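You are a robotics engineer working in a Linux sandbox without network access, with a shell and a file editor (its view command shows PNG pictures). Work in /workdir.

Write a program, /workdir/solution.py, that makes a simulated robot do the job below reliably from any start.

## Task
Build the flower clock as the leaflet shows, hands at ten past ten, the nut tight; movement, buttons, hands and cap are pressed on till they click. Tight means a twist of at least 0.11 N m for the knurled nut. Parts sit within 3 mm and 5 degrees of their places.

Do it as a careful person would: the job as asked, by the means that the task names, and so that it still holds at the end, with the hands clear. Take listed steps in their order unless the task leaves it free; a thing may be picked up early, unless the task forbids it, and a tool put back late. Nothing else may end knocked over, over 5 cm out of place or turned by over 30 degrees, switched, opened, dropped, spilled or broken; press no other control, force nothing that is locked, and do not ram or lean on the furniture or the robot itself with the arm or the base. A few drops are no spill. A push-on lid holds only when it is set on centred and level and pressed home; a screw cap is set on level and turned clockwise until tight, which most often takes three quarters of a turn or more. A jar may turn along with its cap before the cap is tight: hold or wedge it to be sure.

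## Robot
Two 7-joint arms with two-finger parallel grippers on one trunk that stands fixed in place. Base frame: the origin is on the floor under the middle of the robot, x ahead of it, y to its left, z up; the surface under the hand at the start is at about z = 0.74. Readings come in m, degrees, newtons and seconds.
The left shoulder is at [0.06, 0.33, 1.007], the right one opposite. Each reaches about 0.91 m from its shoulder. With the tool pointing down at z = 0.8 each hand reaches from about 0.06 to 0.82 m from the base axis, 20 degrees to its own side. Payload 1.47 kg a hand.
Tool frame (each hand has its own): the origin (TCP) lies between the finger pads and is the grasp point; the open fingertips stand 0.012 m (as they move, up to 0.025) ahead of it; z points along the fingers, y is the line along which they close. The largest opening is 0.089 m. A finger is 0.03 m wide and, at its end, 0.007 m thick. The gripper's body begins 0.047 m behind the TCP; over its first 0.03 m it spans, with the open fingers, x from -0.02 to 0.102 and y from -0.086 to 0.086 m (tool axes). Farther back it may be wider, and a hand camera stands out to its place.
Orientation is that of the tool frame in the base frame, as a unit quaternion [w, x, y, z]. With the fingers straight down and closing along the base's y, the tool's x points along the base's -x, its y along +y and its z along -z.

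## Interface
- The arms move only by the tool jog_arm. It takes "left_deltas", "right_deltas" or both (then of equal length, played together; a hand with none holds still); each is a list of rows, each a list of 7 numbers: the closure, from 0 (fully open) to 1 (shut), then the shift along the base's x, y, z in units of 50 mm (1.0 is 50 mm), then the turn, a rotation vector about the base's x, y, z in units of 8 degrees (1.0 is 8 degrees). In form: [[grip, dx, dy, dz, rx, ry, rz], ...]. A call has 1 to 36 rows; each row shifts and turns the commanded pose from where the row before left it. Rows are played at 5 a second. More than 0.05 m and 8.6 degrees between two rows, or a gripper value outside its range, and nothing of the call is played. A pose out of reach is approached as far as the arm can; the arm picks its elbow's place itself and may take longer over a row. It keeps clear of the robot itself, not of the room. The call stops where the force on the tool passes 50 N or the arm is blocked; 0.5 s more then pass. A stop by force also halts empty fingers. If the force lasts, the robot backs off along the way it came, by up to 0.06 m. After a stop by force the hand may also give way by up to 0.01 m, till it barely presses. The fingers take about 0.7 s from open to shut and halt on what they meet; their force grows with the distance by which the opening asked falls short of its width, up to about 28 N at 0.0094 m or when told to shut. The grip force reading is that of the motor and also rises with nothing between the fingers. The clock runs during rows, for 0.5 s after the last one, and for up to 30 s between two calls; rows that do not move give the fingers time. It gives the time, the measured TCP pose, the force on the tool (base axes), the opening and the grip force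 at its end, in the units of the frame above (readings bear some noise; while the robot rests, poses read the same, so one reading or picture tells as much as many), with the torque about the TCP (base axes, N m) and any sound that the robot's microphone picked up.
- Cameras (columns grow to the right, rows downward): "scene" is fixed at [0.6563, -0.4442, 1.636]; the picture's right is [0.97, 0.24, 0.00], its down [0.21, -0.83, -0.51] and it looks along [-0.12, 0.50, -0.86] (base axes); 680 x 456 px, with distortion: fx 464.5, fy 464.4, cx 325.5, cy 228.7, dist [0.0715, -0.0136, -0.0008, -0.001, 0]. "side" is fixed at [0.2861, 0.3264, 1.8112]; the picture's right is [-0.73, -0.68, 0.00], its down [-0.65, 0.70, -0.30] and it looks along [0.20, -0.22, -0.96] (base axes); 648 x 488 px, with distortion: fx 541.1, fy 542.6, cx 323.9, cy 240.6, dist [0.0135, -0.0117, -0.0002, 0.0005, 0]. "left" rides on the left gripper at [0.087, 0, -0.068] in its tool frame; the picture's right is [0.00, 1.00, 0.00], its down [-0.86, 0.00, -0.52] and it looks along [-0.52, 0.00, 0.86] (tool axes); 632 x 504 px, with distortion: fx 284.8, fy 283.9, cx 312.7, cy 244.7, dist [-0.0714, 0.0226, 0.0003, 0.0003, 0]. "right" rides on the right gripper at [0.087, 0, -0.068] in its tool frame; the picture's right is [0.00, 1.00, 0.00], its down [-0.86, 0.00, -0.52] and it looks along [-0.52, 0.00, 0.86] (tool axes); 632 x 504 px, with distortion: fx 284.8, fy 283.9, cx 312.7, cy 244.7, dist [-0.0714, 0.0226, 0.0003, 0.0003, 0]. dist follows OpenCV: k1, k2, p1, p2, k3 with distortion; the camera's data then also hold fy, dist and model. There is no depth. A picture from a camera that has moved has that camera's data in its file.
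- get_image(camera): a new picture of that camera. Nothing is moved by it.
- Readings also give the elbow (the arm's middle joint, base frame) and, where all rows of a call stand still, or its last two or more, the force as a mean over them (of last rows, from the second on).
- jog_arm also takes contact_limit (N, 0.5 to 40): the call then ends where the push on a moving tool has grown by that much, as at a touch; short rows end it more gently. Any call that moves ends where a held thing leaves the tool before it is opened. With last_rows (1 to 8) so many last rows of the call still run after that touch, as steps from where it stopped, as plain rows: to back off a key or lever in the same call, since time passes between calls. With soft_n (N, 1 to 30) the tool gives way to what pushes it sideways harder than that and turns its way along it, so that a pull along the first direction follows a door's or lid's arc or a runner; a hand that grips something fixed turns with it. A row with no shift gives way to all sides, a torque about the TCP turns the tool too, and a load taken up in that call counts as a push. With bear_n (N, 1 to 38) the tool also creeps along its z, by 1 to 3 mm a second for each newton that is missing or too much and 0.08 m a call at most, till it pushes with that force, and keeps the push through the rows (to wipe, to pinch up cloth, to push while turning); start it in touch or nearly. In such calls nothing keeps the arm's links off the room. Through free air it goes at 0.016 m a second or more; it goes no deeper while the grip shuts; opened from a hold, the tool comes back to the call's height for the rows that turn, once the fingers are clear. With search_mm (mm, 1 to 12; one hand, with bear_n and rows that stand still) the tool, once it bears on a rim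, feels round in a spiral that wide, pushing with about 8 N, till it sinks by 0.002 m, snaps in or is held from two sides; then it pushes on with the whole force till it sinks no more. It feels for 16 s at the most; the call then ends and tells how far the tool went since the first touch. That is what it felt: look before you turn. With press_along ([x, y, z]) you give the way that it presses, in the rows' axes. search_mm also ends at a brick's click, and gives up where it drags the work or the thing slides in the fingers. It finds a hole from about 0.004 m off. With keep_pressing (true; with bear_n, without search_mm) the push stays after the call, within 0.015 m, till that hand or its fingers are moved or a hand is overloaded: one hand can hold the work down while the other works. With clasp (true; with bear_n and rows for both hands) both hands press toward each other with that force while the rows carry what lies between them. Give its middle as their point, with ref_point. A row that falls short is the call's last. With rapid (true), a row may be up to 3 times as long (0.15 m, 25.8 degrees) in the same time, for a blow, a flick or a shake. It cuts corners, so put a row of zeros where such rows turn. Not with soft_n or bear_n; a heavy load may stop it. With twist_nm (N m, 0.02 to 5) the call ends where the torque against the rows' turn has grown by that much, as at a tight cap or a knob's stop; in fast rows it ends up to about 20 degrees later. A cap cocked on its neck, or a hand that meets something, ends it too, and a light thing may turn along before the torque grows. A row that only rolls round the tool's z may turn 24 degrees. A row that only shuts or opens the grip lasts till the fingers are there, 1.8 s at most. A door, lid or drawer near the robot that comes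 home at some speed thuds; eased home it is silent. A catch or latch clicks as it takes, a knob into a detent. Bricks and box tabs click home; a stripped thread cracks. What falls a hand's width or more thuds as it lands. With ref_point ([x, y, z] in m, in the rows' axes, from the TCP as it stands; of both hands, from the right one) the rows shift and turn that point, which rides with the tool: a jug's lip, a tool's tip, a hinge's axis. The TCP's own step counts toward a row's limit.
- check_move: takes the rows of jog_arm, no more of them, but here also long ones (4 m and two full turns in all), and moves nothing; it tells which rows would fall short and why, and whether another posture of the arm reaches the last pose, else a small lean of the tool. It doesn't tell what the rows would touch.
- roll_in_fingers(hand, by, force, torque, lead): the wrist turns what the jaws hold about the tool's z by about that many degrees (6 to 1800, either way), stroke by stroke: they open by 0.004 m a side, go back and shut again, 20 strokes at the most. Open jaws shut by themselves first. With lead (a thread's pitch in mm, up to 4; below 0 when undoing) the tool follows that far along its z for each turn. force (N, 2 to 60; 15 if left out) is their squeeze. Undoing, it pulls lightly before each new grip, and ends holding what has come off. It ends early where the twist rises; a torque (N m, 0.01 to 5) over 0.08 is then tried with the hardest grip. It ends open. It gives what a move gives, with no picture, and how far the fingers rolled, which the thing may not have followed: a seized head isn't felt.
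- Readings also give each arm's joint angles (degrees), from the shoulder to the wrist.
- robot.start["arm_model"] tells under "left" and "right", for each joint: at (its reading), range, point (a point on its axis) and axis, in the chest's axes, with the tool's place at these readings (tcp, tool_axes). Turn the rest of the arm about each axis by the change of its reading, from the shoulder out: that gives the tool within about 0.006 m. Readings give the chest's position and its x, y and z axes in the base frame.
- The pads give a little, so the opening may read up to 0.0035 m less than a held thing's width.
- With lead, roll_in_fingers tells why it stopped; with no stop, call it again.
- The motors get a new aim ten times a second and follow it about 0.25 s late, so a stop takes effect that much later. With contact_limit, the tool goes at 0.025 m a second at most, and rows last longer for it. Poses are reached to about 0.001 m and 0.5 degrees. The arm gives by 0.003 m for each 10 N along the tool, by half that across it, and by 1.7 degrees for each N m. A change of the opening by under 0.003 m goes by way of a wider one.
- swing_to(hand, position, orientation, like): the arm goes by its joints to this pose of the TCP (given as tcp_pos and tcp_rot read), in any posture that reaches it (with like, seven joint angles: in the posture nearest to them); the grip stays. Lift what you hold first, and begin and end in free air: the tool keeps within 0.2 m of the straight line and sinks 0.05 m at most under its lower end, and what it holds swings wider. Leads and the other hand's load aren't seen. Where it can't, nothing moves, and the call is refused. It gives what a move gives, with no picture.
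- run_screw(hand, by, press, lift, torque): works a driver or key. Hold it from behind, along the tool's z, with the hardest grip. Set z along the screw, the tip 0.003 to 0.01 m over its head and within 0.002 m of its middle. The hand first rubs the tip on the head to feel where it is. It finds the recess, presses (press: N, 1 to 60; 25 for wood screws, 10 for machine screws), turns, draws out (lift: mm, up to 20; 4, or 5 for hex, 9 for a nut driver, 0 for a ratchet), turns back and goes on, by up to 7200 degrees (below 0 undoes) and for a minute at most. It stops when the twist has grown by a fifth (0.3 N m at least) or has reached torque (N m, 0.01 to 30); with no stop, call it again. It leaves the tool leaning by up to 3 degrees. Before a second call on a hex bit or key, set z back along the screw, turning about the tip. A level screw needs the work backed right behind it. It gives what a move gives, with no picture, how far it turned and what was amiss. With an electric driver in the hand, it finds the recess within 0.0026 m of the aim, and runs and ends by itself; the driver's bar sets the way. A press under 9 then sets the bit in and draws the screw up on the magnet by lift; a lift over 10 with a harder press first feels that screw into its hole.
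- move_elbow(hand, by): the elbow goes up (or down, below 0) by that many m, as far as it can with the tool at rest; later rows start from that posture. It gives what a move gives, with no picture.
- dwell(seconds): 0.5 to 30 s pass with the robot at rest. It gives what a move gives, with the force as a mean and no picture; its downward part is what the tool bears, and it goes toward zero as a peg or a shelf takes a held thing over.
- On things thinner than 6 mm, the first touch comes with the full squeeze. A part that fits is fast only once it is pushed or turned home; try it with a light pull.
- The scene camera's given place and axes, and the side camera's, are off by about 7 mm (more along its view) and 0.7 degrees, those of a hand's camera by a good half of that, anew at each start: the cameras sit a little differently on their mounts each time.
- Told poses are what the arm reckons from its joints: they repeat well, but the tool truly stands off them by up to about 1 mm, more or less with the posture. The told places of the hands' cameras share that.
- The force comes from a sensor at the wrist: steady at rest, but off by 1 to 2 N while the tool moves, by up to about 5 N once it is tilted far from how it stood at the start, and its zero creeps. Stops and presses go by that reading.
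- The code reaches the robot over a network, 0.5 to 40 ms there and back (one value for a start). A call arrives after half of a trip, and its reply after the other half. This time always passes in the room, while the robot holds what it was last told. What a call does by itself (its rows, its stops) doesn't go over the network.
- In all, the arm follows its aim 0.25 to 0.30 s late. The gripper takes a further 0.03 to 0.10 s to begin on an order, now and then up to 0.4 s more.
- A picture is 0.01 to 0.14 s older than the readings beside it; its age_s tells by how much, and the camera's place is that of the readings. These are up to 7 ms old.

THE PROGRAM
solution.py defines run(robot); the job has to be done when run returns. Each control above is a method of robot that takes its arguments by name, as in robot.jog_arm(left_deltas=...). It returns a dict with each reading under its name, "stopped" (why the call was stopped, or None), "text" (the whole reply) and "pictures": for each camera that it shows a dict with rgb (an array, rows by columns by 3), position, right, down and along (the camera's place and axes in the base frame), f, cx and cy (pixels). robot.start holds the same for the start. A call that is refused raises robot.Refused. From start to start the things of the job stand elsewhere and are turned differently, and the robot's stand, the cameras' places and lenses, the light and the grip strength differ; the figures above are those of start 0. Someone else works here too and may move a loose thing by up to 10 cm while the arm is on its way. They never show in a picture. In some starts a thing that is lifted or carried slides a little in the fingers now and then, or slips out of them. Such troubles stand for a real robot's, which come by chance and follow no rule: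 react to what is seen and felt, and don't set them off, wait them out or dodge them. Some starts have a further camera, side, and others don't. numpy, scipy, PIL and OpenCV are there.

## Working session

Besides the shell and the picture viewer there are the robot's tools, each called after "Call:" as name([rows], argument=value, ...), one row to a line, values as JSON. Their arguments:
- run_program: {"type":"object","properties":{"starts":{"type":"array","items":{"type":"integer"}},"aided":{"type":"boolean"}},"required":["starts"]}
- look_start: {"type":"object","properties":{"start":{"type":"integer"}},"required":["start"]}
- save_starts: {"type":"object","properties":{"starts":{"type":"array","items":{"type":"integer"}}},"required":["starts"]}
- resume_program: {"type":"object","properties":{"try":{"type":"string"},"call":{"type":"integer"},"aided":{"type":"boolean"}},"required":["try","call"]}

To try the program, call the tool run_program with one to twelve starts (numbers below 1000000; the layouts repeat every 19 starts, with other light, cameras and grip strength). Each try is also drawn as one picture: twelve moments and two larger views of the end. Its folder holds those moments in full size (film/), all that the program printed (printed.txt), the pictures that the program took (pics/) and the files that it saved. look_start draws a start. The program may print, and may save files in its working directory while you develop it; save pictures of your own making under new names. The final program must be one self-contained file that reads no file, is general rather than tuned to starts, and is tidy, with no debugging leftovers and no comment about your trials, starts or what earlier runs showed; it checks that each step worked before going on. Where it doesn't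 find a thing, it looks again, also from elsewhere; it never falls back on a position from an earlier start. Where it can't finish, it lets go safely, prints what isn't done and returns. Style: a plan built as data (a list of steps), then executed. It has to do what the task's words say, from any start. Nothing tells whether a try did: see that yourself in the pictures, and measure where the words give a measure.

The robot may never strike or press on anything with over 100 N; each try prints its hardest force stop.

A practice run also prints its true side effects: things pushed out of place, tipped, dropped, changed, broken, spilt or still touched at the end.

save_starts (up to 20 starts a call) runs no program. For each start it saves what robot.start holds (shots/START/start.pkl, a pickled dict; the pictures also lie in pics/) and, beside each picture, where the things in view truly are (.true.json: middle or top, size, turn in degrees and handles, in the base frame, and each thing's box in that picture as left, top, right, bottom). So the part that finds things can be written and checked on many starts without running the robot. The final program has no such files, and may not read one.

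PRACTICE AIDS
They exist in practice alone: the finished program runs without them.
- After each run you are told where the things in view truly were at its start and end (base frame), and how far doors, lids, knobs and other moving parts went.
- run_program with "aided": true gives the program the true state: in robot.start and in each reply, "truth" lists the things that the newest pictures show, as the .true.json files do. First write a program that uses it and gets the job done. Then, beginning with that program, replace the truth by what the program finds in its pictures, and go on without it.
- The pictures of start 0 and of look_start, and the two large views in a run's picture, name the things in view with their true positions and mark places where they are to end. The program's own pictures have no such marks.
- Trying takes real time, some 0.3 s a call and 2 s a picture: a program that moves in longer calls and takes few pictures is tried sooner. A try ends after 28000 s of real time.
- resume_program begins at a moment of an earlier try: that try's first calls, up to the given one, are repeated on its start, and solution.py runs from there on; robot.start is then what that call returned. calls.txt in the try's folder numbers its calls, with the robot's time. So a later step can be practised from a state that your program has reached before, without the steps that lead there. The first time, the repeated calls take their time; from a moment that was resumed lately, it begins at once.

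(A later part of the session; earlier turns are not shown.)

```bash
cd /workdir; cat src/e_scene.py
```

```text
# ---------------------------------------------------------------- the table and what lies on it

CELL = 2 * MM
MAP_X, MAP_Y = np.arange(0.15, 1.2, CELL), np.arange(-0.75, 0.85, CELL)
GRID = np.dstack([*np.meshgrid(MAP_X, MAP_Y, indexing="ij"), np.zeros((len(MAP_X), len(MAP_Y)))])
NOMINAL_MAT_HEIGHT = 0.749
RESTING_LEVELS = np.array([-9, 0, 8, 17, 23.3, 31.3]) * MM  # table, mat, blocks, stand, movement, dial
FOUND = 0.45
TURNED_OVER = turn((180, 0, 0))


def cells(points):
    """Rows and columns of the map's cells under points."""
    index = np.round((np.asarray(points)[..., :2] - (MAP_X[0], MAP_Y[0])) / CELL).astype(int)
    return np.clip(index[..., 0], 0, len(MAP_X) - 1), np.clip(index[..., 1], 0, len(MAP_Y) - 1)


def stamp(heights, solids):
    """The height map raised to the tops of the solids."""
    heights = heights.copy()
    for solid in solids:
        row, column = cells(solid)
        patch = heights[row.min():row.max() + 1, column.min():column.max() + 1]
        corners = np.c_[column - column.min(), row - row.min()].astype(np.int32)
        np.maximum(patch, cv2.fillConvexPoly(np.zeros_like(patch), cv2.convexHull(corners), solid[:, 2].max()), patch)
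    return heights


def from_above(view, image, z, hidden=None):
    """An image of the view laid onto the map at height z; NaN where the view shows nothing."""
    pixels = view.project(GRID + UP * z)
    return np.where(view.shows(pixels, hidden), sample(image.astype(np.float32), pixels), np.nan)


def disc(size):
    return cv2.getStructuringElement(cv2.MORPH_ELLIPSE, (size, size))


@dataclass(eq=False)
class Thing:
    """A part as it was last seen. score tells how well it matched, scale from how near it was seen."""
    kind: Kind
    pose: Pose
    score: float = 1.0
    scale: float = 0.0

    @property
    def middle(self):
        return self.pose(UP * self.kind.height / 2)

    @property
    def body(self):
        return [self.pose(solid) for solid in self.kind.body]

    @property
    def upright(self):
        return self.pose.tilt < 15

    def turned_over(self):
        return replace(self, pose=self.pose * Pose(UP * self.kind.height, TURNED_OVER))

    def overlaps(self, other):
        reach = min(self.kind.radius + other.kind.radius, 25 * MM)
        return np.linalg.norm(self.middle - other.middle) < 0.8 * reach


def paint_share(view, paint, pose, hidden=None):
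    """How much of its paint a part shows at a pose: the least share among its patches."""
    shares = []
    for points, colours in paint:
        pixels = view.project(pose(points))
        column, row = np.round(pixels[view.shows(pixels, hidden)]).astype(int).T
        shares.append(view.coloured(colours)[row, column].mean() if len(row) > 2 else 0.2)
    return min(shares)


def judge(view, kind, fit, behind=()):
    """The thing that a fit stands for, scored by its edges and its colours."""
    thing = Thing(kind, fit.pose, scale=view.scale(fit.pose.p))
    hidden = view.hidden | view.mask(behind)
    share = paint_share(view, kind.paint, thing.pose, hidden)
    if kind in BUTTONS and share < 0.35:
        inside = (view.mask(thing.body) & ~hidden) > 0
        share = max(share, min(0.45, view.coloured(kind.mark)[inside].sum() / (inside.sum() + 1)))
        plain = paint_share(view, [(ring(r, kind.height / MM), kind.mark + " glare") for r in (5.5, 10)], fit.pose, hidden)
        facing = fit.pose.R[:, 2] @ unit(view.camera.p - thing.middle) > 0.4
        if facing and plain > 0.8 and paint_share(view, kind.paint[1:], fit.pose, hidden) < 0.1:
            thing, share = thing.turned_over(), 0.55
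        elif thing.pose.tilt > 90:
            thing = thing.turned_over()
    if kind is NUT and thing.pose.tilt > 90:
        thing = thing.turned_over()
    in_view = min(1.0, fit.count / (0.45 * np.pi * kind.radius * thing.scale))
    thing.score = fit.support * min(1.0, 0.25 + share) * np.sqrt(in_view) / (1 + max(abs(fit.bloom) - 0.4, 0))
    thing.dbg=(round(fit.support,2),round(share,2),round(in_view,2),round(fit.bloom,2))
    return thing


def match_level(view, kind, pixel, level, behind):
    """The best match for a level part whose mark shows at a pixel."""
    mark = view.on_plane(pixel, UP * (level + kind.mark_at[2]))
    if kind is CASE:
        mark = roughly(view, CASE_RIM, [Pose(mark - kind.mark_at)], 24)[0](kind.mark_at)
    yaws = [0] if kind.round else range(0, 360, 4 if kind is CASE else 8)
    guesses = [Pose.level(mark, yaw) * Pose(-np.array(kind.mark_at)) for yaw in yaws]
    if not kind.round:
        shares = [paint_share(view, kind.paint, guess) + 0.2 * paint_share(view, kind.paint[:1], guess)
                  for guess in guesses]
        if max(shares) < 0.3:
            return Thing(kind, guesses[0], 0.0)
        guesses = [guesses[i] for i in np.argsort(shares)[::-1][:5]]
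    guess = roughly(view, kind.shape, guesses, int(min(7 * MM * view.scale(mark), 24)) + 1, behind)[0]
    spread = [3 * MM, 3 * MM, 1 * MM if kind.radius > 20 * MM else 0.4 * MM, 0.01, 0.01, 0.01 if kind.round else 5]
    reaches = (8, 6, 4, 3, 2, 1.5) if kind.radius > 20 * MM else (3, 2, 1.5)
    return judge(view, kind, Fit([view], kind.shape, guess, spread, behind=behind, reaches=reaches), behind)


def fit_freely(views, kind, pose, behind, reaches=(3, 2, 1.5)):
    """A round part fitted in all its freedoms."""
    fit = Fit(views, kind.shape, pose, [3 * MM, 3 * MM, 3 * MM, 12, 12, 0.01], pose.R, behind, reaches)
    return judge(views[-1], kind, fit, behind)


def match_tumbled(view, kind, pixel, level, behind):
    """The best match, around a pixel, for a round part that leans, or lies on its side, at a level."""
    guesses = []
    for tilt, yaw in [(0, 0)] + [(tilt, yaw) for tilt in (25, 47, 69, 90, 115) for yaw in range(0, 360, 24)]:
        R = turn(UP * yaw) @ turn((0, tilt, 0))
        height = kind.radius * np.sin(np.radians(tilt)) + kind.height / 2 * abs(R[2, 2])
        middle = view.on_plane(pixel, UP * (level + height))
        if R[:, 2] @ (view.camera.p - middle) > 0:
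            guesses.append(Pose(middle - R[:, 2] * kind.height / 2, R))
    radius = int(4 * MM * view.scale(guesses[0].p)) + 1
    shifted = sorted((roughly(view, kind.shape, [guess], radius, behind) for guess in guesses), key=lambda s: -s[1])
    return max((fit_freely([view], kind, pose, behind) for pose, _ in shifted[:6]), key=lambda thing: thing.score)


class Scene:
    """The board, the leaflet, the clock as far as it is built, and the loose parts as they were last seen."""

    def __init__(self):
        self.things = []
        self.board = self.leaflet = self.fixed = self.clock = None

    @property
    def mat_height(self):
        return self.board.p[2]

    def locate_board(self, views, height=NOMINAL_MAT_HEIGHT, height_doubt=5 * MM):
        green = np.any([from_above(view, view.coloured("mat"), height) > 0.5 for view in views], 0).astype(np.uint8)
        _, labels, stats, _ = cv2.connectedComponentsWithStats(cv2.morphologyEx(green, cv2.MORPH_OPEN, disc(5)))
        if len(stats) < 2:
            return False
        mat = np.argwhere(labels == 1 + stats[1:, cv2.CC_STAT_AREA].argmax()).astype(np.float32)
        middle, size, angle = cv2.minAreaRect(mat)
        guess = Pose.level((*(np.array(middle) * CELL + (MAP_X[0], MAP_Y[0])), height),
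                           (angle + (90 if size[0] > size[1] else 0) + 90) % 180 - 90)
        fit = Fit(views, [RAIL[1::2], MAT], guess, [10 * MM, 10 * MM, height_doubt, 0.01, 0.01, 2],
                  reaches=(12, 8, 6, 4, 3, 2))
        self.board = fit.pose
        self.leaflet = self.locate_leaflet(views)
        x, y, _ = np.moveaxis(self.leaflet.inverse()(GRID), -1, 0)
        depth, half_width, top = LEAFLET[3]
        tent = np.maximum(1 - abs(x / depth - 1), 0) * top * (abs(y) < half_width)
        self.fixed = stamp((self.leaflet.p[2] + tent).astype(np.float32), map(self.board, [MAT] + FIXTURES))
        return fit.support > 0.3

    def locate_leaflet(self, views):
        """Its front edge is the line behind the rail where the table gives way to something paler."""
        evidence = []
        for view in views:
            hidden = view.hidden | view.mask([self.board(RAIL), self.board(MAT)], 2)
            shade = from_above(view, np.log(view.smooth.mean(2) + 25), self.mat_height - BOARD_THICKNESS, hidden)
            rise = np.roll(shade, -2, 0) + np.roll(shade, -3, 0) - 2 * np.roll(shade, 2, 0)
            evidence.append(np.clip([rise, 2 * (np.roll(shade, -4, 0) - np.nanmedian(shade))], -0.5, 0.5))
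        merit = (np.nansum(evidence, 0) / (np.isfinite(evidence).sum(0) + 0.5)).sum(0)
        middles = self.board(box(np.arange(165, 300, 2), np.arange(-260, 260, 4), (-BOARD_THICKNESS / MM,)))
        poses = [Pose.level((0, 0, 0), self.board.yaw + yaw) for yaw in range(-15, 16)]
        scores = np.array([merit[cells(middles[:, None] + np.linspace(*pose(LEAFLET[:2]), 108))].sum(1) for pose in poses])
        best_pose, best_middle = np.unravel_index(scores.argmax(), scores.shape)
        return poses[best_pose].shifted(middles[best_middle])

    def solids(self, without=None, least_radius=0.0):
        things = self.things + [self.clock] * (self.clock is not None)
        return [solid for thing in things if thing is not without and thing.kind.radius > least_radius
                for solid in thing.body]

    def heights(self, without=None):
        return stamp(self.fixed, self.solids(without))

    def known(self, kind):
        return sorted((thing for thing in self.things if thing.kind is kind), key=lambda thing: -thing.score)

    def in_the_way(self, point, level):
        """The solids near a point that stand higher than a level and may hide what lies there."""
        return [solid for solid in self.solids(least_radius=20 * MM) + [self.board(RAIL)]
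                if solid[:, 2].max() > level + 3 * MM
                and np.all(abs(point - solid.mean(0))[:2] < np.ptp(solid, axis=0)[:2] / 2 + 50 * MM)]

    def spots(self, view, kind, hidden):
        """Of the patches of a part's mark colour that have about the right size: the middle and how full they are."""
        mask = cv2.morphologyEx(view.coloured(kind.mark) & ~hidden, cv2.MORPH_CLOSE, disc(3))
        if kind in (RUBBER_WASHER, HOUR_HAND, MINUTE_HAND, CASE):
            mask = cv2.morphologyEx(mask, cv2.MORPH_OPEN, disc(3))
        for x, y, w, h, area in cv2.connectedComponentsWithStats(mask)[2][1:]:
            if area < 14:
                continue
            pixel = (x + (w - 1) / 2, y + (h - 1) / 2)
            point = view.on_plane(pixel, self.board.p + UP * kind.mark_at[2])
            size, on_board = kind.mark_size * view.scale(point), self.board.inverse()(point)[:2]
            if 0.45 < max(w, h) / size < 2.2 and np.all((on_board > WORK_AREA[0]) & (on_board < WORK_AREA[1])):
                yield pixel, point, area / size ** 2

    def levels(self, view, kind, pixel, ground):
        """The heights at which a part whose mark shows at a pixel could rest."""
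        if kind in (DIAL, CASE):
            return [self.mat_height + (DIAL_STAND.p[2] if kind is DIAL else 0)]
        reach = max(kind.mark_size / 2, kind.radius) / MM
        footprint = np.vstack([ring(share * reach, 0) for share in (0, 0.5, 1)])

        levels = []
        for level in self.mat_height + RESTING_LEVELS:
            under = ground[cells(view.on_plane(pixel, UP * (level + kind.mark_at[2])) + footprint)]
            under = under[abs(under - level) < 1.1 * MM]
            if len(under) > 0.1 * len(footprint):
                levels.append(float(under.max()))
        return levels

    def detect(self, view, kinds, near=None, radius=0.0, tumbled=BUTTONS):
        """The parts of these kinds that a picture shows, near a point or anywhere."""
        large = self.solids(least_radius=20 * MM) if max(kind.radius for kind in kinds) < 20 * MM else []
        ground = stamp(self.fixed, large)
        small = [solid for solid in large if np.ptp(solid, axis=0)[:2].max() < 60 * MM]
        hidden = view.hidden | view.mask(small + [self.leaflet(LEAFLET)], 2)
        found, unclear = [], []
        for kind in kinds:
            marks = [thing.pose(kind.mark_at) for thing in self.known(kind) if near is not None and thing.upright]
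            expected = [(view.project(mark), mark, 0.0) for mark in marks if view.shows(view.project(mark[None]))[0]]
            for pixel, point, fill in [*self.spots(view, kind, hidden), *expected]:
                if near is not None and flat(point - near) > radius + kind.radius:
                    continue
                levels = self.levels(view, kind, pixel, ground)
                for level in levels:
                    behind = self.in_the_way(point, level) if large else []
                    thing = match_level(view, kind, pixel, level, behind)
                    bearing = ground[cells(thing.pose(ring(0.4 * kind.radius / MM, 0)))].max()
                    thing.score *= 1.0 if kind is DIAL or abs(bearing - level) < 0.2 * MM else 0.8
                    found.append(thing)
                if kind.tumbles and kind in tumbled and levels and fill > 0.2:
                    unclear.append((kind, pixel, point, levels[0]))
        for kind, pixel, point, level in unclear:
            spot = view.on_plane(pixel, UP * (level + kind.height))
            if not any(flat(thing.middle - spot) < 12 * MM and thing.score > 0.75 for thing in found):
                thing = match_tumbled(view, kind, pixel, level, self.in_the_way(point, level + 10 * MM))
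                thing.score *= 0.9
                found.append(thing)
        best = []
        for thing in sorted(found, key=lambda thing: -thing.score):
            if thing.score > FOUND and not any(thing.overlaps(other) for other in best):
                best.append(thing)
        return best

    def review(self, view, kinds, thing):
        """Renews, from a close picture, what lies around a thing; returns it as it lies now, if it is still there."""
        large = [thing.kind] if thing.kind.radius > 20 * MM else []
        self.things = [other for other in self.things if other is not thing or not large]
        self.note(self.detect(view, large, thing.pose.p, 0.14) if large else [])
        small = [kind for kind in kinds if kind.radius < 20 * MM]
        seen = self.detect(view, small, thing.pose.p, 0.14, BUTTONS + [thing.kind])
        self.things = [other for other in self.things if other is not thing and (
            other.kind not in small or flat(other.middle - thing.middle) > 50 * MM
            or not view.shows(view.project(other.middle[None]))[0])]
        self.note(seen)
        here = [other for other in self.known(thing.kind) if flat(other.middle - thing.middle) < 25 * MM]
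        return here[0] if here else None

    def note(self, things):
        """Enters what was seen; of two things in one place, the one that was seen better stays."""
        for thing in things:
            rivals = [other for other in self.things if thing.overlaps(other)]
            if all(thing.score ** 3 * thing.scale > other.score ** 3 * other.scale for other in rivals):
                self.things = [other for other in self.things if other not in rivals] + [thing]


def assembly(base, parts):
    """The clock as one kind of thing: its base with the parts, given as (kind, pose on the base), fitted to it."""
    shape = [pose(solid) for kind, pose in parts for solid in kind.shape]
    shape = sorted((solid for solid in shape if solid[:, 2].max() > 0), key=lambda solid: -solid[:, 2].max())
    return replace(base, shape=shape + base.shape,
                   body=base.body + [pose(solid) for kind, pose in parts for solid in kind.body])
```

```bash
cd /workdir; cat src/f_arm.py src/g_planner.py
```

```text
# ---------------------------------------------------------------- the arms

ROW_SHIFT, ROW_TURN = 50 * MM, 8.0
WRIST_BEHIND_TCP = 0.247
GIVE = 0.55 * MM            # how far the tool yields upward for each newton
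OUTWARD_DRIFT = 0.22        # pressed down, it would slide away from the shoulder by this share of the way
POSTURE = [55, -35, -30, 125, -20, 80, -110]


class Trouble(Exception):
    """Something went wrong that another attempt may mend."""


@dataclass
class Load:
    """A part in the fingers; its pose is in the tool's frame."""
    kind: Kind
    grip: Grip
    pose: Pose


def tool_yaw(tool):
    return azimuth(tool.R[:, 1]) - 90


class Arm:
    """One arm with its gripper and camera. Its pose is kept in the frame in which its camera is told."""

    def __init__(self, robot, hand):
        self.robot, self.hand = robot, hand
        self.side = 1 if hand == "left" else -1
        self.shoulder = np.array([0.06, 0.33 * self.side, 1.007])
        self.home = Pose((0.34, 0.47 * self.side, 1.0), pointing_down(50 * self.side))
        self.bias, self.correction = np.zeros(3), None
        self.opening, self.load, self.sounds = OPEN, None, []
        self.read(robot.start)

    def read(self, reply):
        w, x, y, z = reply[self.hand + "_tcp_rot"]
        self.pose = Pose(self.bias + reply[self.hand + "_tcp_pos"], Rotation.from_quat([x, y, z, w]).as_matrix())
        self.width = max(reply[self.hand + "_gripper_width"], 0.0)
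        self.squeeze = reply[self.hand + "_grasp_force"]
        self.push = reply[self.hand + "_wrist_force"][2]
        self.twist = reply[self.hand + "_ft_torque"][2]
        self.roll = reply[self.hand + "_joint angles"][6]
        self.stopped = reply.get("stopped")
        self.sounds += re.findall("snap|pop", str(reply.get("heard")))

    def look(self):
        reply = self.robot.get_image(camera=self.hand)
        self.read(reply)
        view = HandView(reply["pictures"][self.hand], self.width, self.correction)
        self.bias += 0.4 * (view.tool.p - self.pose.p)
        self.pose = view.tool
        return view

    def holds(self):
        return abs(self.width - self.load.grip.width) < 3 * MM and self.squeeze > 1.5

    def rows(self, shift=(0, 0, 0), rotation=(0, 0, 0), step=40 * MM, turn_step=8.4):
        count = int(np.ceil(max(np.linalg.norm(shift) / step, np.linalg.norm(rotation) / turn_step, 1)))
        row = np.r_[1 - self.opening / OPEN, np.array(shift) / ROW_SHIFT / count, np.array(rotation) / ROW_TURN / count]
        return [row.tolist()] * count

    def rows_between(self, start, goal, step=40 * MM):
        return self.rows(goal.p - start.p, turn_of(goal.R @ start.R.T), step)

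    def play(self, rows, **limits):
        """Plays rows; tells whether one of the limits ended them."""
        for first in range(0, len(rows), 36):
            self.read(self.robot.jog_arm(**{self.hand + "_deltas": rows[first:first + 36]}, **limits))
            if self.load and not self.holds():
                self.load = None
                raise Trouble("the part slipped out of the fingers")
            if self.stopped and not limits:
                raise Trouble(self.stopped)
            if self.stopped:
                return True
        return False

    def rest(self, count=3):
        self.play(self.rows() * count)

    def move(self, goal, step=20 * MM):
        self.play(self.rows_between(self.pose, goal, step) + self.rows())

    def shift(self, by, step=20 * MM):
        self.play(self.rows(by, step=step) + self.rows())

    def feel(self, by, limit=2.0, step=2 * MM):
        """Moves till the tool meets something; tells whether it did."""
        return self.play(self.rows(by, step=step) + self.rows(), contact_limit=limit)

    def open_to(self, opening):
        self.opening, self.load = min(opening, OPEN), None
        self.play(self.rows())

    def close_on(self, load):
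        self.opening = load.grip.width - 2 * MM if load.grip.gentle else 0.0
        self.play(self.rows())
        self.load = load
        if not self.holds():
            self.load = None
            raise Trouble("the fingers did not close on the part")

    @property
    def downward(self):
        """The way to move for a push straight down."""
        return -UP - OUTWARD_DRIFT * heading(azimuth(self.pose.p - self.shoulder))

    def ease(self, idle_push):
        """Backs off till the tool hardly presses."""
        for _ in range(3):
            if self.push - idle_push < 1.2:
                break
            self.shift(-self.downward * 0.9 * GIVE * (self.push - idle_push))

    def wrist(self, tool):
        return tool.p - WRIST_BEHIND_TCP * tool.R[:, 2] - self.shoulder

    def spin_to(self, goal):
        """The turn about the vertical that leads to a goal within the wrist's range, and its last joint's angle then."""
        swing = wrap(azimuth(self.wrist(goal)) - azimuth(self.wrist(self.pose)))
        roll = wrap(self.roll + self.side * (tool_yaw(goal) - tool_yaw(self.pose) - swing))
        return self.side * (roll - self.roll) + swing, roll

    def travel(self, way_out, way_in):
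        """Goes through two lists of poses; between them the tool turns."""
        spin = self.spin_to(way_in[-1])[0]
        start, end = way_out[-1], way_in[0]
        rest = turn_of(turn(-UP * spin) @ end.R @ start.R.T)
        between = [Pose(start.p + share * (end.p - start.p), turn(UP * spin * share) @ turn(rest * share) @ start.R)
                   for share in np.linspace(0, 1, int(abs(spin) / 100) + 2)[1:-1]]
        path, rows = [self.pose, *way_out, *between, *way_in], []
        for a, b in zip(path, path[1:]):
            if np.linalg.norm(b.p - a.p) > 0.1 * MM or not np.allclose(a.R, b.R):
                lifting = b is way_out[0]
                rows += self.rows_between(a, b, 20 * MM if lifting else 40 * MM) + self.rows() * lifting
        self.play(rows + self.rows())
        miss = way_in[-1].inverse() * self.pose
        if np.linalg.norm(miss.p) > 6 * MM or np.linalg.norm(turn_of(miss.R)) > 4:
            raise Trouble("the arm fell short")

    def swing_home(self):
        """Goes to its waiting place and takes its usual posture there; the tool must be in free air."""
        high = Pose((*self.pose.p[:2], max(self.pose.p[2], 0.95)), self.pose.R)
        self.play(self.rows_between(self.pose, high) + self.rows_between(high, Pose(self.home.p, high.R)))
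        x, y, z, w = Rotation.from_matrix(self.home.R).as_quat().tolist()
        self.read(self.robot.swing_to(hand=self.hand, position=self.home.p.tolist(), orientation=[w, x, y, z], like=POSTURE))


# ---------------------------------------------------------------- choosing grasps and placings

TRAVEL_HEIGHT = 68 * MM     # of the fingertips and their load over the mat
LONGEST_REACH = 0.718
GRIPPER_BODY = np.vstack([box((-22, 22), (-86, -60, -30, 0, 30, 60, 86), (-47,)), box((60, 102), (-24, 0, 24), (-47,)),
                          box((-38, 38, 80, 117), (-40, 0, 40), (-77,))]
                         + [circle(55 * MM, -z * MM, count=12) for z in (110, 170, 250)])


def finger_points(width, play):
    """Points on the fingers while they open and close on a width: first the tips, then higher up."""
    inner, outer = width / 2 / MM, (width / 2 + play) / MM
    spans = (inner + 1, inner + 6, outer + 6)
    points = np.vstack([box((-12, -6, 0, 6, 12), spans, (0,)), box((-17, 17), spans, (-4, -22)),
                        box((-9, 0, 9), (outer + 12.8,), (-13,)), box((-17, 0, 17), (outer + 19,), (-38,))])
    return np.vstack([points, points * (1, -1, 1)]) + (0, 0, tip_reach(width))


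@dataclass
class Grasp:
    arm: Arm
    load: Load
    tool: Pose
    play: float
    on_ground: bool             # its height is set by what lies under the fingertips


class Planner:
    """Weighs poses of the tool against the scene, in which one thing may be left out."""

    def __init__(self, scene, without=None, tight=False):
        self.scene, self.tight = scene, tight
        self.heights = scene.heights(without)
        self.near, self.wide, self.far = (cv2.dilate(self.heights, disc(size)) for size in (1 if tight else 3, 7, 9))

    def sinking(self, tool, fingers, clearance=0.0):
        """How far the tool must rise to be clear, and a cost for how narrowly it is clear then."""
        fingers, body = tool(fingers), tool(GRIPPER_BODY)
        under = cells(fingers)
        rise = max((self.near[under] - fingers[:, 2]).max() + clearance, (self.far[cells(body)] - body[:, 2]).max() + 3 * MM, 0)
        return rise, np.clip((self.wide[under] - fingers[:, 2] - rise) / MM, 0, 6).max()

    def strain(self, arm, tool):
        """A cost for being near the end of the arm's reach or of the wrist's range."""
        lifted = Pose((*tool.p[:2], max(tool.p[2], self.scene.mat_height + TRAVEL_HEIGHT + 26 * MM)), tool.R)
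        reach, roll = np.linalg.norm(arm.wrist(lifted)), abs(arm.spin_to(tool)[1])
        if reach > LONGEST_REACH or roll > 165:
            return np.inf
        return max(reach - 0.68, 0) / 0.008 + max(roll - 120, 0) / 5

    def grasps(self, arm, thing, grip):
        """The ways in which an arm can take a grip on a thing, with their costs."""
        play = min(grip.play, 3 * MM) if self.tight else grip.play
        fingers, pose, sites = finger_points(grip.width, play), thing.pose, grip.sites
        axes, floor = pose.R, grip.floor
        if thing.kind.round and not thing.upright:
            axes, floor = np.eye(3), None
            if pose.tilt < 165:
                sites = [(sites[0][0], azimuth(pose.R[:, 2]) + flip) for flip in (0, 180)]
        for (site, yaw), lean, offset in itertools.product(sites, grip.leans, grip.offsets):
            R = axes @ pointing_down(yaw, lean)
            tool = Pose(pose(site) - R @ (offset * MM, 0, tip_reach(grip.width) - grip.bite), R)
            strain = self.strain(arm, tool)
            if strain == np.inf:
                continue
            rise, narrow = self.sinking(tool, fingers, grip.clearance)
            if floor is not None:
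                rise = max(rise, floor + grip.clearance - (pose.inverse() * tool)(fingers)[:, 2].min())
            bite = grip.bite - rise * np.cos(np.radians(lean))
            along = offset * MM - rise * np.sin(np.radians(lean))
            if bite >= grip.least_bite and abs(along) < 11 * MM:
                tool = tool.shifted(UP * rise)
                cost = (strain + narrow + (grip.bite - bite) / MM + abs(along) / (3 * MM) + max(lean / 6, -lean / 4)
                        + abs(arm.spin_to(tool)[0]) / 50)
                yield cost, Grasp(arm, Load(thing.kind, grip, tool.inverse() * pose), tool, play, rise > 0)

    def fittings(self, arm, load, seat):
        """The poses on the clock that the arm can give its load at a seat, with their costs."""
        fingers = finger_points(load.grip.width, 3.5 * MM)
        for yaw in range(0, 360 if load.kind.round else 1, 15):
            target = seat * Pose.level((0, 0, 0), yaw)
            tool = self.scene.clock.pose * target * load.pose.inverse()
            rise, narrow = self.sinking(tool.shifted(UP * 3 * MM), fingers)
            if rise < 0.5 * MM:
                yield self.strain(arm, tool) + narrow, tool, target

    @cached_property
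    def free_spot(self):
        """A bare place on the mat that both arms reach."""
        bare = (abs(self.heights - self.scene.mat_height) < 0.5 * MM).astype(np.uint8)
        room = cv2.distanceTransform(bare, cv2.DIST_L2, 5) * CELL
        reach = np.hypot(GRID[..., 0] - 0.06, abs(GRID[..., 1]) + 0.33)
        merit = np.minimum(room, 65 * MM) - 0.3 * np.maximum(reach - 0.65, 0) - 0.01 * reach
        return GRID[np.unravel_index(merit.argmax(), merit.shape)] + UP * self.scene.mat_height

    def set_downs(self, arm, load):
        """Poses of the tool that leave its load at the free spot, upright or else on its side, with their costs."""
        kind, fingers = load.kind, finger_points(load.grip.width, 4 * MM)
        if kind is DIAL:
            for yaw in range(0, 360, 15):
                tool = self.scene.board * DIAL_STAND * Pose.level((0, 0, 0), yaw) * load.pose.inverse()
                yield self.strain(arm, tool), tool
            return
        for lean, yaw in itertools.product(LEANS + (60,), range(0, 360, 20)):
            R = pointing_down(yaw, lean)
            part = Thing(kind, Pose((0, 0, 0), R) * load.pose)
            if part.pose.tilt > (108 if kind.tumbles else 20):
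                continue
            tipping = part.pose.tilt / 5 if part.pose.tilt < 42 else 20 + abs(part.pose.tilt - 85) / 3
            lowest = min(solid[:, 2].min() for solid in part.body)
            tool = Pose(self.free_spot - (*part.middle[:2], lowest), R)
            drop, narrow = self.sinking(tool, fingers)
            if drop < 8 * MM:
                yield self.strain(arm, tool) + tipping + drop / MM + narrow + abs(lean) / 15, tool.shifted(UP * drop)

    def best_grasp(self, arms, thing, seat, surcharge):
        """The cheapest grasp that lets an arm fit the thing at a seat or, failing that, bring it to the free spot."""
        kind = thing.kind
        options = [(cost + surcharge(grasp) + 18 * (grip is kind.carry), grasp)
                   for grip in [kind.grip] * thing.upright + [kind.carry]
                   for arm in arms for cost, grasp in self.grasps(arm, thing, grip)]
        best, best_cost, endings = None, np.inf, {}
        for cost, grasp in sorted(options, key=lambda option: option[0]):
            if cost >= best_cost:
                break
            arm, load = grasp.arm, grasp.load
            key = (arm, load.grip, *np.round(load.pose.p / MM), *np.round(load.pose.R[:, 2 if kind.round else 0], 1))
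            if key not in endings:
                ways = self.fittings(arm, load, seat) if load.grip is kind.grip else self.set_downs(arm, load)
                endings[key] = min((way[0] for way in ways), default=np.inf)
            if cost + endings[key] < best_cost:
                best, best_cost = grasp, cost + endings[key]
        return best

    def viewpoints(self, arm, thing, grasp):
        """Poses of the tool from which the camera has a clear sight of a thing, with their costs."""
        fingers, top = finger_points(grasp.load.grip.width, grasp.play), thing.middle + UP * thing.kind.height / 2
        others = [Pose(grasp.tool.p, pointing_down(yaw, lean)) for yaw in range(0, 360, 30) for lean in (0, 24, 48)]
        for option, extra in itertools.product([grasp.tool] + others, (0, 50 * MM, 110 * MM)):
            tool = Pose((*option.p[:2], self.scene.mat_height + TRAVEL_HEIGHT + 26 * MM + extra), option.R)
            sight = top + np.linspace(0, 0.5, 40)[:, None] * (tool(CAMERA_MOUNT.p) - top)
            blocked = np.clip((self.near[cells(sight)] - sight[:, 2]).max() / MM, 0, 10)
            if self.sinking(tool, fingers)[0] == 0:
                turned = np.linalg.norm(turn_of(option.R @ grasp.tool.R.T))
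                yield 0.3 * self.strain(arm, tool) + 2 * blocked + turned / 25 + extra / (25 * MM), tool
```

```bash
cd /workdir; cat src/h_builder.py
```

```text
# ---------------------------------------------------------------- doing the steps

SURVEY = [(0.40, 0.40, 10), (0.66, 0.38, 10), (0.40, -0.30, -25), (0.66, -0.28, -25), (0.66, 0.04, 0), (0.40, 0.05, 0)]
PECKS = np.array([(0, 0), (0, 0), (0.7, 0), (-0.7, 0), (0, 0.7), (0, -0.7), (1.4, 0), (-1.4, 0)]) * MM
THREAD_PITCH, TIGHT, WRIST_RANGE = 0.75 * MM, 0.16, 155


def cheapest(options, trouble):
    """The option whose cost, its first entry, is least."""
    best = min(options, key=lambda option: option[0], default=[np.inf])
    if best[0] == np.inf:
        raise Trouble(trouble)
    return best


class Builder:
    """Carries out steps, one arm at a time, while the other waits at the side."""

    def __init__(self, robot, plan):
        self.left, self.right = Arm(robot, "left"), Arm(robot, "right")
        self.arm = self.left
        self.scene = Scene()
        self.loose = [step.kind for step in plan]
        self.base, self.fitted = CASE, []
        self.bad_grasps = []

    # ------------------------------------------------------------ getting about

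    def use(self, arm):
        if arm is not self.arm:
            self.go(self.arm.home)
            self.arm = arm

    def lifted(self, tool):
        """A pose, raised if need be till the fingers and their load clear all that stands on the board."""
        load = self.arm.load
        points = np.vstack([finger_points(30 * MM, 0)] + ([load.pose(solid) for solid in load.kind.body] if load else []))
        mat = self.scene.mat_height if self.scene.board else NOMINAL_MAT_HEIGHT
        return tool.shifted(UP * max(mat + TRAVEL_HEIGHT - tool(points)[:, 2].min(), 0))

    def drawn_back(self, tool):
        """A pose, drawn back if need be to where the tool can turn without brushing the leaflet."""
        board = self.scene.board
        return tool.shifted(-board.R[:, 0] * max(board.inverse()(tool.p)[0] - 0.08, 0)) if board else tool

    def go(self, goal):
        """Brings the tool over a goal, at the travelling height or above."""
        start, end = self.lifted(self.arm.pose), self.lifted(goal)
        if flat(end.p - start.p) < 60 * MM and np.linalg.norm(turn_of(end.R @ start.R.T)) < 20:
            self.arm.travel([start], [end])
        else:
            self.arm.travel([start, self.drawn_back(start)], [self.drawn_back(end), end])

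    def look_from(self, arm, tool):
        self.use(arm)
        arm.opening = arm.opening if arm.load else OPEN
        self.go(tool)
        return arm.look()

    # ------------------------------------------------------------ finding things

    def survey(self):
        """Looks over the table, finds where the cameras truly sit, and enters all that is seen."""
        scene, seen = self.scene, []
        for arm in (self.left, self.right):
            arm.swing_home()
        for x, y, yaw in SURVEY:
            arm = self.left if y > 0.2 else self.right
            seen.append((arm, self.look_from(arm, Pose((x, y, 1.0), pointing_down(yaw)))))
        if not scene.locate_board([view for _, view in seen]):
            raise Trouble("the work board was not found")
        for _, view in seen:
            scene.note(scene.detect(view, [DIAL, CASE]))
        mat_height = np.mean([self.calibrate(self.right, self.find(CASE)),
                              self.calibrate(self.left, self.find(DIAL)) - DIAL_STAND.p[2]])
        views = [HandView(view.picture, view.width, arm.correction) for arm, view in seen]
        scene.locate_board(views, mat_height, 0.1 * MM)
        scene.clock = self.find(CASE)
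        scene.things.remove(scene.clock)
        for view in views:
            scene.note(scene.detect(view, [MOVEMENT]))
        for view in views:
            scene.note(scene.detect(view, self.small_kinds()))

    def calibrate(self, arm, thing):
        """Finds a camera's correction from a close picture of a large level thing; returns the thing's height."""
        kind = thing.kind
        for yaw in (15, 60, 110):
            tool = Pose(thing.pose.p + UP * (kind.height + 95 * MM), pointing_down(yaw * arm.side))
            view = self.look_from(arm, tool)
            pose = roughly(view, kind.shape, [thing.pose.shifted(UP * dz * MM) for dz in (-6, -2, 2, 6)], 25)[0]
            fit = Fit([view], kind.shape, pose, [5 * MM] * 3 + [1, 1, 2], reaches=(8, 6, 4, 3, 2, 1.5))
            if fit.support > 0.7:
                in_camera = view.camera.inverse() * fit.pose
                arm.correction = camera_correction(view, fit.pose)
                if arm.correction:
                    thing.pose, thing.scale = (view.told * arm.correction * in_camera).levelled(), np.inf
                    return thing.pose.p[2]
            else:
                self.scene.things.remove(thing)
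                thing = self.find(kind, thing.pose.p)
        raise Trouble(f"the {arm.hand} camera could not be calibrated")

    def small_kinds(self):
        return [kind for kind in dict.fromkeys(self.loose) if kind.radius < 20 * MM]

    def lookouts(self, near):
        """Arms and poses that between them show the whole work area, those nearest to a point first."""
        board = self.scene.board
        places = [(Pose(board((x, y, 0.2)), pointing_down(yaw, lean)), board((aim, y, 0)))
                  for y in (-0.45, -0.3, -0.15, 0, 0.15, 0.3, 0.42)
                  for x, yaw, lean, aim in [(-0.17, 0, 0, -0.15), (0.02, 0, 0, 0.04), (0.13, 180, 25, 0.18)]]
        for tool, _ in sorted(places, key=lambda place: flat(place[1] - near)):
            arm = self.arm if self.arm.load else self.left if tool.p[1] > 0.08 else self.right
            if tool.R[2, 0] < 0.1:
                tool = Pose(tool.p, pointing_down(25 * arm.side))
            if np.linalg.norm(arm.wrist(tool)) < LONGEST_REACH:
                yield arm, tool

    def find(self, kind, near=None):
        """The best-seen loose thing of a kind; if none is known, it is searched for."""
        lookouts = self.lookouts(self.arm.pose.p if near is None else near)
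        while not self.scene.known(kind):
            lookout = next(lookouts, None)
            if lookout is None:
                raise Trouble(f"no {kind.name} was found")
            view = self.look_from(*lookout)
            kinds = self.small_kinds() if kind.radius < 20 * MM else [kind]
            self.scene.note(self.scene.detect(view, kinds, tumbled=BUTTONS + [kind]))
        return self.scene.known(kind)[0]

    def inspect(self, thing):
        """A thing as it lies now, seen from close by, or None; one that is tipped is seen from two places."""
        view = self.arm.look()
        thing = self.scene.review(view, self.small_kinds(), thing)
        if thing and thing.kind.round and 15 < thing.pose.tilt < 165:
            self.go(self.arm.pose.shifted((-30 * MM, 50 * MM * self.arm.side, 10 * MM)))
            views = [self.arm.look(), view]
            pose = thing.turned_over().pose if thing.pose.R[:, 2] @ (view.camera.p - thing.middle) < 0 else thing.pose
            thing.pose = fit_freely(views, thing.kind, pose, [], (6, 4, 3, 2, 1.5)).pose
        if thing and thing.kind.round and thing.upright:
            thing.pose = thing.pose.levelled()
        return thing

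    def load_solids(self, view):
        load = self.arm.load
        return [view.tool(load.pose(solid)) for solid in load.kind.body] if load else []

    def see_clock(self, view, behind=()):
        """Renews the clock's pose from a picture; tells whether it is about where it was."""
        clock, behind = self.scene.clock, [*behind, *self.load_solids(view)]
        guess = roughly(view, clock.kind.shape, [clock.pose.levelled()], 14, behind)[0]
        fit = Fit([view], clock.kind.shape, guess, [3 * MM, 3 * MM, 1.5 * MM, 0.15, 0.15, 4], behind=behind,
                  reaches=(8, 5, 3, 2, 1.5))
        if fit.support > 0.55 and fit.count > 60:
            clock.pose = fit.pose
        return clock.pose is fit.pose

    def find_clock(self):
        """Looks at the clock from above, and for it elsewhere if it is gone; returns the picture that shows it."""
        clock = self.scene.clock
        for arm, tool in self.lookouts(clock.pose.p):
            view = self.look_from(arm, tool)
            view.hidden |= view.mask(self.load_solids(view), 3)
            for thing in self.scene.detect(view, [self.base]):
                clock.pose = thing.pose
                if self.see_clock(view):
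                    return view
        raise Trouble("the clock was not found")

    def see_load(self, view):
        """Renews the held part's pose in the fingers."""
        load, bare = self.arm.load, view.unmasked()
        kind, expected = load.kind, view.tool * load.pose
        yaw_doubt, tilt_doubt = (0.01, 0.3) if kind.round else (1.5, 1.5)
        guess = roughly(bare, kind.shape, [expected], 5)[0]
        fit = Fit([bare], kind.shape, guess, [2 * MM, 1 * MM, 0.4 * MM, 0.3, tilt_doubt, yaw_doubt], view.tool.R)
        if fit.support < 0.8:
            guesses = [expected.nudged(np.r_[view.tool.R[:, 2] * depth * MM, view.tool.R[:, 1] * tilt])
                       for depth in (0, 3) for tilt in (0, -10, 10, -22, 22)]
            guess = roughly(bare, kind.shape, guesses, 20, normal=view.tool.R[:, 2])[0]
            slid = Fit([bare], kind.shape, guess, [3 * MM, 1 * MM, 2 * MM, 1, 8, yaw_doubt], view.tool.R)
            fit = slid if slid.support > fit.support + 0.08 else fit
        seen = judge(bare, kind, fit)
        if fit.support < 0.5 or np.linalg.norm(turn_of(seen.pose.R @ expected.R.T)) > 12:
            raise Trouble(f"the {kind.name} does not sit right in the fingers")
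        load.pose = view.tool.inverse() * seen.pose

    # ------------------------------------------------------------ taking and leaving things

    def plan_grasp(self, thing, seat):
        def surcharge(grasp):
            like = [bad for bad in self.bad_grasps if bad.arm is grasp.arm and flat(bad.tool.p - grasp.tool.p) < 25 * MM
                    and np.linalg.norm(turn_of(bad.tool.R @ grasp.tool.R.T)) < 25]
            return 3 * (grasp.arm is not self.arm) + 6 * len(like)
        for tight in (False, True):
            planner = Planner(self.scene, thing, tight)
            grasp = planner.best_grasp((self.left, self.right), thing, seat, surcharge)
            if grasp:
                return planner, grasp
        self.scene.things.remove(thing)
        raise Trouble(f"the {thing.kind.name} cannot be reached")

    def take(self, step):
        """Ends with the step's part in a hand that can fit it; an awkward one is first brought to a free spot."""
        last_seen = None
        for _ in range(12):
            thing = self.find(step.kind, last_seen)
            last_seen = thing.pose.p
            planner, grasp = self.plan_grasp(thing, step.seat)
            self.use(grasp.arm)
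            self.arm.opening = min(grasp.load.grip.width + 2 * grasp.play, OPEN)
            self.bad_grasps.append(grasp)
            self.go(cheapest(planner.viewpoints(self.arm, thing, grasp), "the part cannot be seen")[1])
            self.bad_grasps.pop()
            thing = self.inspect(thing)
            grasp = thing and self.plan_grasp(thing, step.seat)[1]
            if grasp and grasp.arm is self.arm:
                self.grasp(thing, grasp)
                if grasp.load.grip is step.kind.grip:
                    return
                self.set_down()
        raise Trouble(f"the {step.kind.name} could not be taken")

    def grasp(self, thing, grasp):
        arm, load, grip = self.arm, grasp.load, grasp.load.grip
        self.bad_grasps.append(grasp)
        arm.opening = min(grip.width + 2 * grasp.play, OPEN)
        self.go(grasp.tool)
        arm.move(grasp.tool.shifted(UP * 14 * MM))
        lift = grip.clearance + tip_reach(grip.width) - tip_reach(arm.opening)
        by_touch = grasp.on_ground and grip.clearance < 1.5 * MM
        if arm.feel(grasp.tool.p - arm.pose.p - UP * (lift + 2.5 * MM) * by_touch):
            if arm.pose.p[2] + lift - grasp.tool.p[2] > 3.5 * MM:
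                raise Trouble(f"the fingers met something over the {thing.kind.name}")
            arm.shift(UP * lift)
        else:
            load.pose.p += (arm.pose.inverse() * grasp.tool).p * (1, 0, 1)
        arm.close_on(load)
        self.bad_grasps.pop()
        self.scene.things.remove(thing)

    def release(self):
        arm = self.arm
        arm.open_to(arm.load.grip.width + 7 * MM)

    def set_down(self):
        """Leaves the held part at a free spot."""
        arm, load = self.arm, self.arm.load
        options = Planner(self.scene).set_downs(arm, load)
        tool = cheapest(((cost + abs(arm.spin_to(tool)[0]) / 50, tool) for cost, tool in options), "no place is free")[1]
        self.go(tool)
        arm.move(tool.shifted(UP * 20 * MM))
        arm.feel(-UP * 26 * MM, step=3 * MM)
        thing = Thing(load.kind, arm.pose * load.pose, score=2.0)
        thing.pose = thing.pose.levelled() if thing.pose.tilt < 45 else thing.pose
        self.release()
        self.scene.things.append(thing)

    # ------------------------------------------------------------ fitting them

    def gap(self, target):
        """How high the held part is over its place on the clock."""
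        return (self.arm.pose * self.arm.load.pose).p[2] - (self.scene.clock.pose * target).p[2]

    def line_up(self, target, offset=(0, 0), within=0.35 * MM):
        """Moves the held part, at its height, till the camera shows it straight over its place."""
        arm = self.arm
        for last in (False, False, False, True):
            view = arm.look()
            self.see_load(view)
            if arm.load.kind is not DIAL and not self.see_clock(view):
                raise Trouble("the clock is not where it was")
            place, held = self.scene.clock.pose * target, arm.pose * arm.load.pose
            shift = (place.p - held.p + arm.pose.R[:, :2] @ offset) * (1, 1, 0)
            rotation = turn_of(place.R @ held.R.T)
            rotation *= np.linalg.norm(rotation) > (2 if arm.load.kind.round else 0.6)
            if last or flat(shift) < within and not rotation.any():
                return
            arm.move(held.nudged(np.r_[shift, rotation]) * arm.load.pose.inverse())

    def guide(self, step):
        """Brings the held part over its seat and lowers it till it rests there."""
        arm = self.arm
        if step.fasten is Builder.screw:
            def effort(tool):
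                return abs(arm.spin_to(tool)[1] * arm.side - 120) / 15
        else:
            def effort(tool):
                return abs(arm.spin_to(tool)[0]) / 50
        options = Planner(self.scene).fittings(arm, arm.load, step.seat)
        _, tool, target = cheapest(((cost + effort(tool), tool, target) for cost, tool, target in options),
                                   f"the place of the {step.name} cannot be reached")
        arm.sounds.clear()
        self.go(tool)
        self.line_up(target, within=1.5 * MM if step.kind in BUTTONS else 0.6 * MM)
        drop = self.gap(target) - step.entry - 2.5 * MM
        if step.kind in BUTTONS:
            arm.shift(-UP * drop)
        elif arm.feel(-UP * drop, step=4 * MM):
            arm.shift(UP * 3 * MM)
        tips = arm.pose(finger_points(arm.width, 0))[:, 2].min()
        rest = step.rest + max((arm.pose * arm.load.pose).p[2] - tips, 0)
        for offset in PECKS:
            self.line_up(target, offset)
            touched = arm.feel(-UP * (self.gap(target) - rest + 4 * MM), step.touch)
            if touched and self.gap(target) < rest + 1.7 * MM or arm.sounds[-1:] == ["snap"]:
                return target
            if not touched:
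                break
            arm.shift(UP * 3 * MM)
        raise Trouble(f"the {step.name} would not go on")

    def lay(self, step, target):
        """Nothing is to be done: the part rests on its seat."""

    def press(self, step, target):
        """Presses the part home, harder and harder till it clicks."""
        arm = self.arm
        for share in (0.5, 1.0, 1.4):
            if arm.sounds[-1:] == ["snap"]:
                return
            arm.feel(arm.downward * (2 * GIVE * share * step.force + 2 * MM), share * step.force)
        if arm.sounds[-1:] != ["snap"]:
            raise Trouble(f"the {step.name} did not click")

    def screw(self, step, target):
        """Runs the nut down stroke by stroke, leaning on it so that the case cannot turn along, and tightens it."""
        arm = self.arm
        for _ in range(16):
            arm.rest()
            idle_push, idle_twist = arm.push, arm.twist
            arm.shift(arm.downward * GIVE * step.force)
            stroke = WRIST_RANGE + arm.side * arm.roll
            rows = arm.rows(-UP * THREAD_PITCH * stroke / 360, -UP * stroke, turn_step=20)
            tight = arm.play(rows, twist_nm=0.06) and self.tighten(step, idle_push, idle_twist)
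            arm.ease(idle_push)
            if tight:
                return
            self.regrip(target)
        raise Trouble("the nut did not come tight")

    def tighten(self, step, idle_push, idle_twist):
        """Turns in small steps till the twist is enough; gives up if the wrist's range ends or the twist fades."""
        arm, twists = self.arm, []
        while arm.side * arm.roll > -WRIST_RANGE - 10 and len(twists) < 16:
            slipping = len(twists) > 2 and twists[-1] < twists[-3] + 0.02 and twists[-1] > 0.07
            wanted = 2.5 * step.force if slipping else 1.5 * step.force
            arm.shift(arm.downward * GIVE * max(wanted - (arm.push - idle_push), 0))
            arm.play(arm.rows(rotation=-UP * 7, turn_step=4) + arm.rows() * 4)
            twists.append(arm.twist - idle_twist)
            if twists[-1] > TIGHT and np.mean(twists[-2:]) > 0.8 * TIGHT:
                return True
            if len(twists) > 4 and max(twists[-4:]) < 0.05:
                break
        return False

    def regrip(self, target):
        """Lets the nut go, winds the wrist back, and grips the nut again on its axis."""
        arm, grip = self.arm, self.arm.load.grip
        arm.open_to(grip.width + 10 * MM)
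        arm.play(arm.rows(rotation=UP * (WRIST_RANGE - arm.side * arm.roll), turn_step=23) + arm.rows() * 2)
        nut = self.scene.clock.pose * target
        if not self.see_clock(arm.look(), [nut(solid * (1, 1, 1.6)) for solid in NUT.body]):
            raise Trouble("the clock is not where it was")
        nut = self.scene.clock.pose * target
        tool = Pose(nut.p + UP * (grip.clearance + tip_reach(grip.width)), pointing_down(tool_yaw(arm.pose)))
        arm.move(tool)
        arm.close_on(Load(NUT, grip, tool.inverse() * nut))

    # ------------------------------------------------------------ checking

    def seen_at(self, view, step):
        """The step's part as a picture shows it at its seat."""
        clock, kind = self.scene.clock, step.kind
        place = clock.pose * step.seat
        behind = [solid for solid in clock.body if solid[:, 2].max() > place.p[2] + kind.height + 1 * MM]
        spread = [0.5 * MM, 0.5 * MM, 2 * MM, 0.01, 0.01, 0.01 if kind.round else 4]
        reaches = (8, 5, 3, 2, 1.5) if kind.radius > 20 * MM else (4, 3, 2, 1.5)
        return judge(view, kind, Fit([view], kind.shape, place, spread, behind=behind, reaches=reaches), behind)

    def confirm(self, step):
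        """Tells whether the step's part is seen in its place, and if so takes it for a part of the clock."""
        arm, clock = self.arm, self.scene.clock
        for turned in (0, 70, 70):
            spin = -turned * arm.side * np.sign(arm.roll)
            place = clock.pose * step.seat
            self.go(Pose(arm.pose.p if not turned else place.p, turn(UP * spin) @ arm.pose.R))
            view = arm.look()
            if step.kind is not DIAL and not self.see_clock(view, [place(solid) for solid in step.kind.body]):
                continue
            seen = self.seen_at(view, step)
            miss = (clock.pose * step.seat).inverse() * seen.pose
            if seen.score > 0.4 and np.linalg.norm(miss.p) < 2.2 * MM and np.linalg.norm(turn_of(miss.R)) < 4:
                self.add_to_clock(step.kind, seen.pose)
                return True
        return False

    def add_to_clock(self, kind, pose):
        clock = self.scene.clock
        if kind is DIAL:
            below = pose.inverse() * clock.pose
            self.fitted = [(CASE, below)] + [(part, below * seat) for part, seat in self.fitted]
            self.base, clock.pose = DIAL, pose
        else:
            self.fitted.append((kind, clock.pose.inverse() * pose))
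        clock.kind = assembly(self.base, self.fitted)
        self.loose.remove(kind)

    def let_go(self):
        """Leaves what the hand holds at a free spot, and raises the hand."""
        arm = self.arm
        if arm.load:
            self.set_down()
        arm.open_to(min(arm.width + 8 * MM, OPEN))
        self.go(arm.pose)

    def carry_out(self, step):
        """Does one step, in several attempts if need be; tells whether it is done."""
        for attempt in range(5):
            try:
                if attempt:
                    self.let_go()
                    self.find_clock()
                self.take(step)
                target = self.guide(step)
                step.fasten(self, step, target)
                self.release()
                if self.confirm(step):
                    return True
                raise Trouble(f"the {step.name} is not seen in its place")
            except (Trouble, self.arm.robot.Refused) as trouble:
                print(f"{step.name}: {trouble}")
        return False

    def withdraw(self):
        self.let_go()
        self.go(self.arm.home)
```

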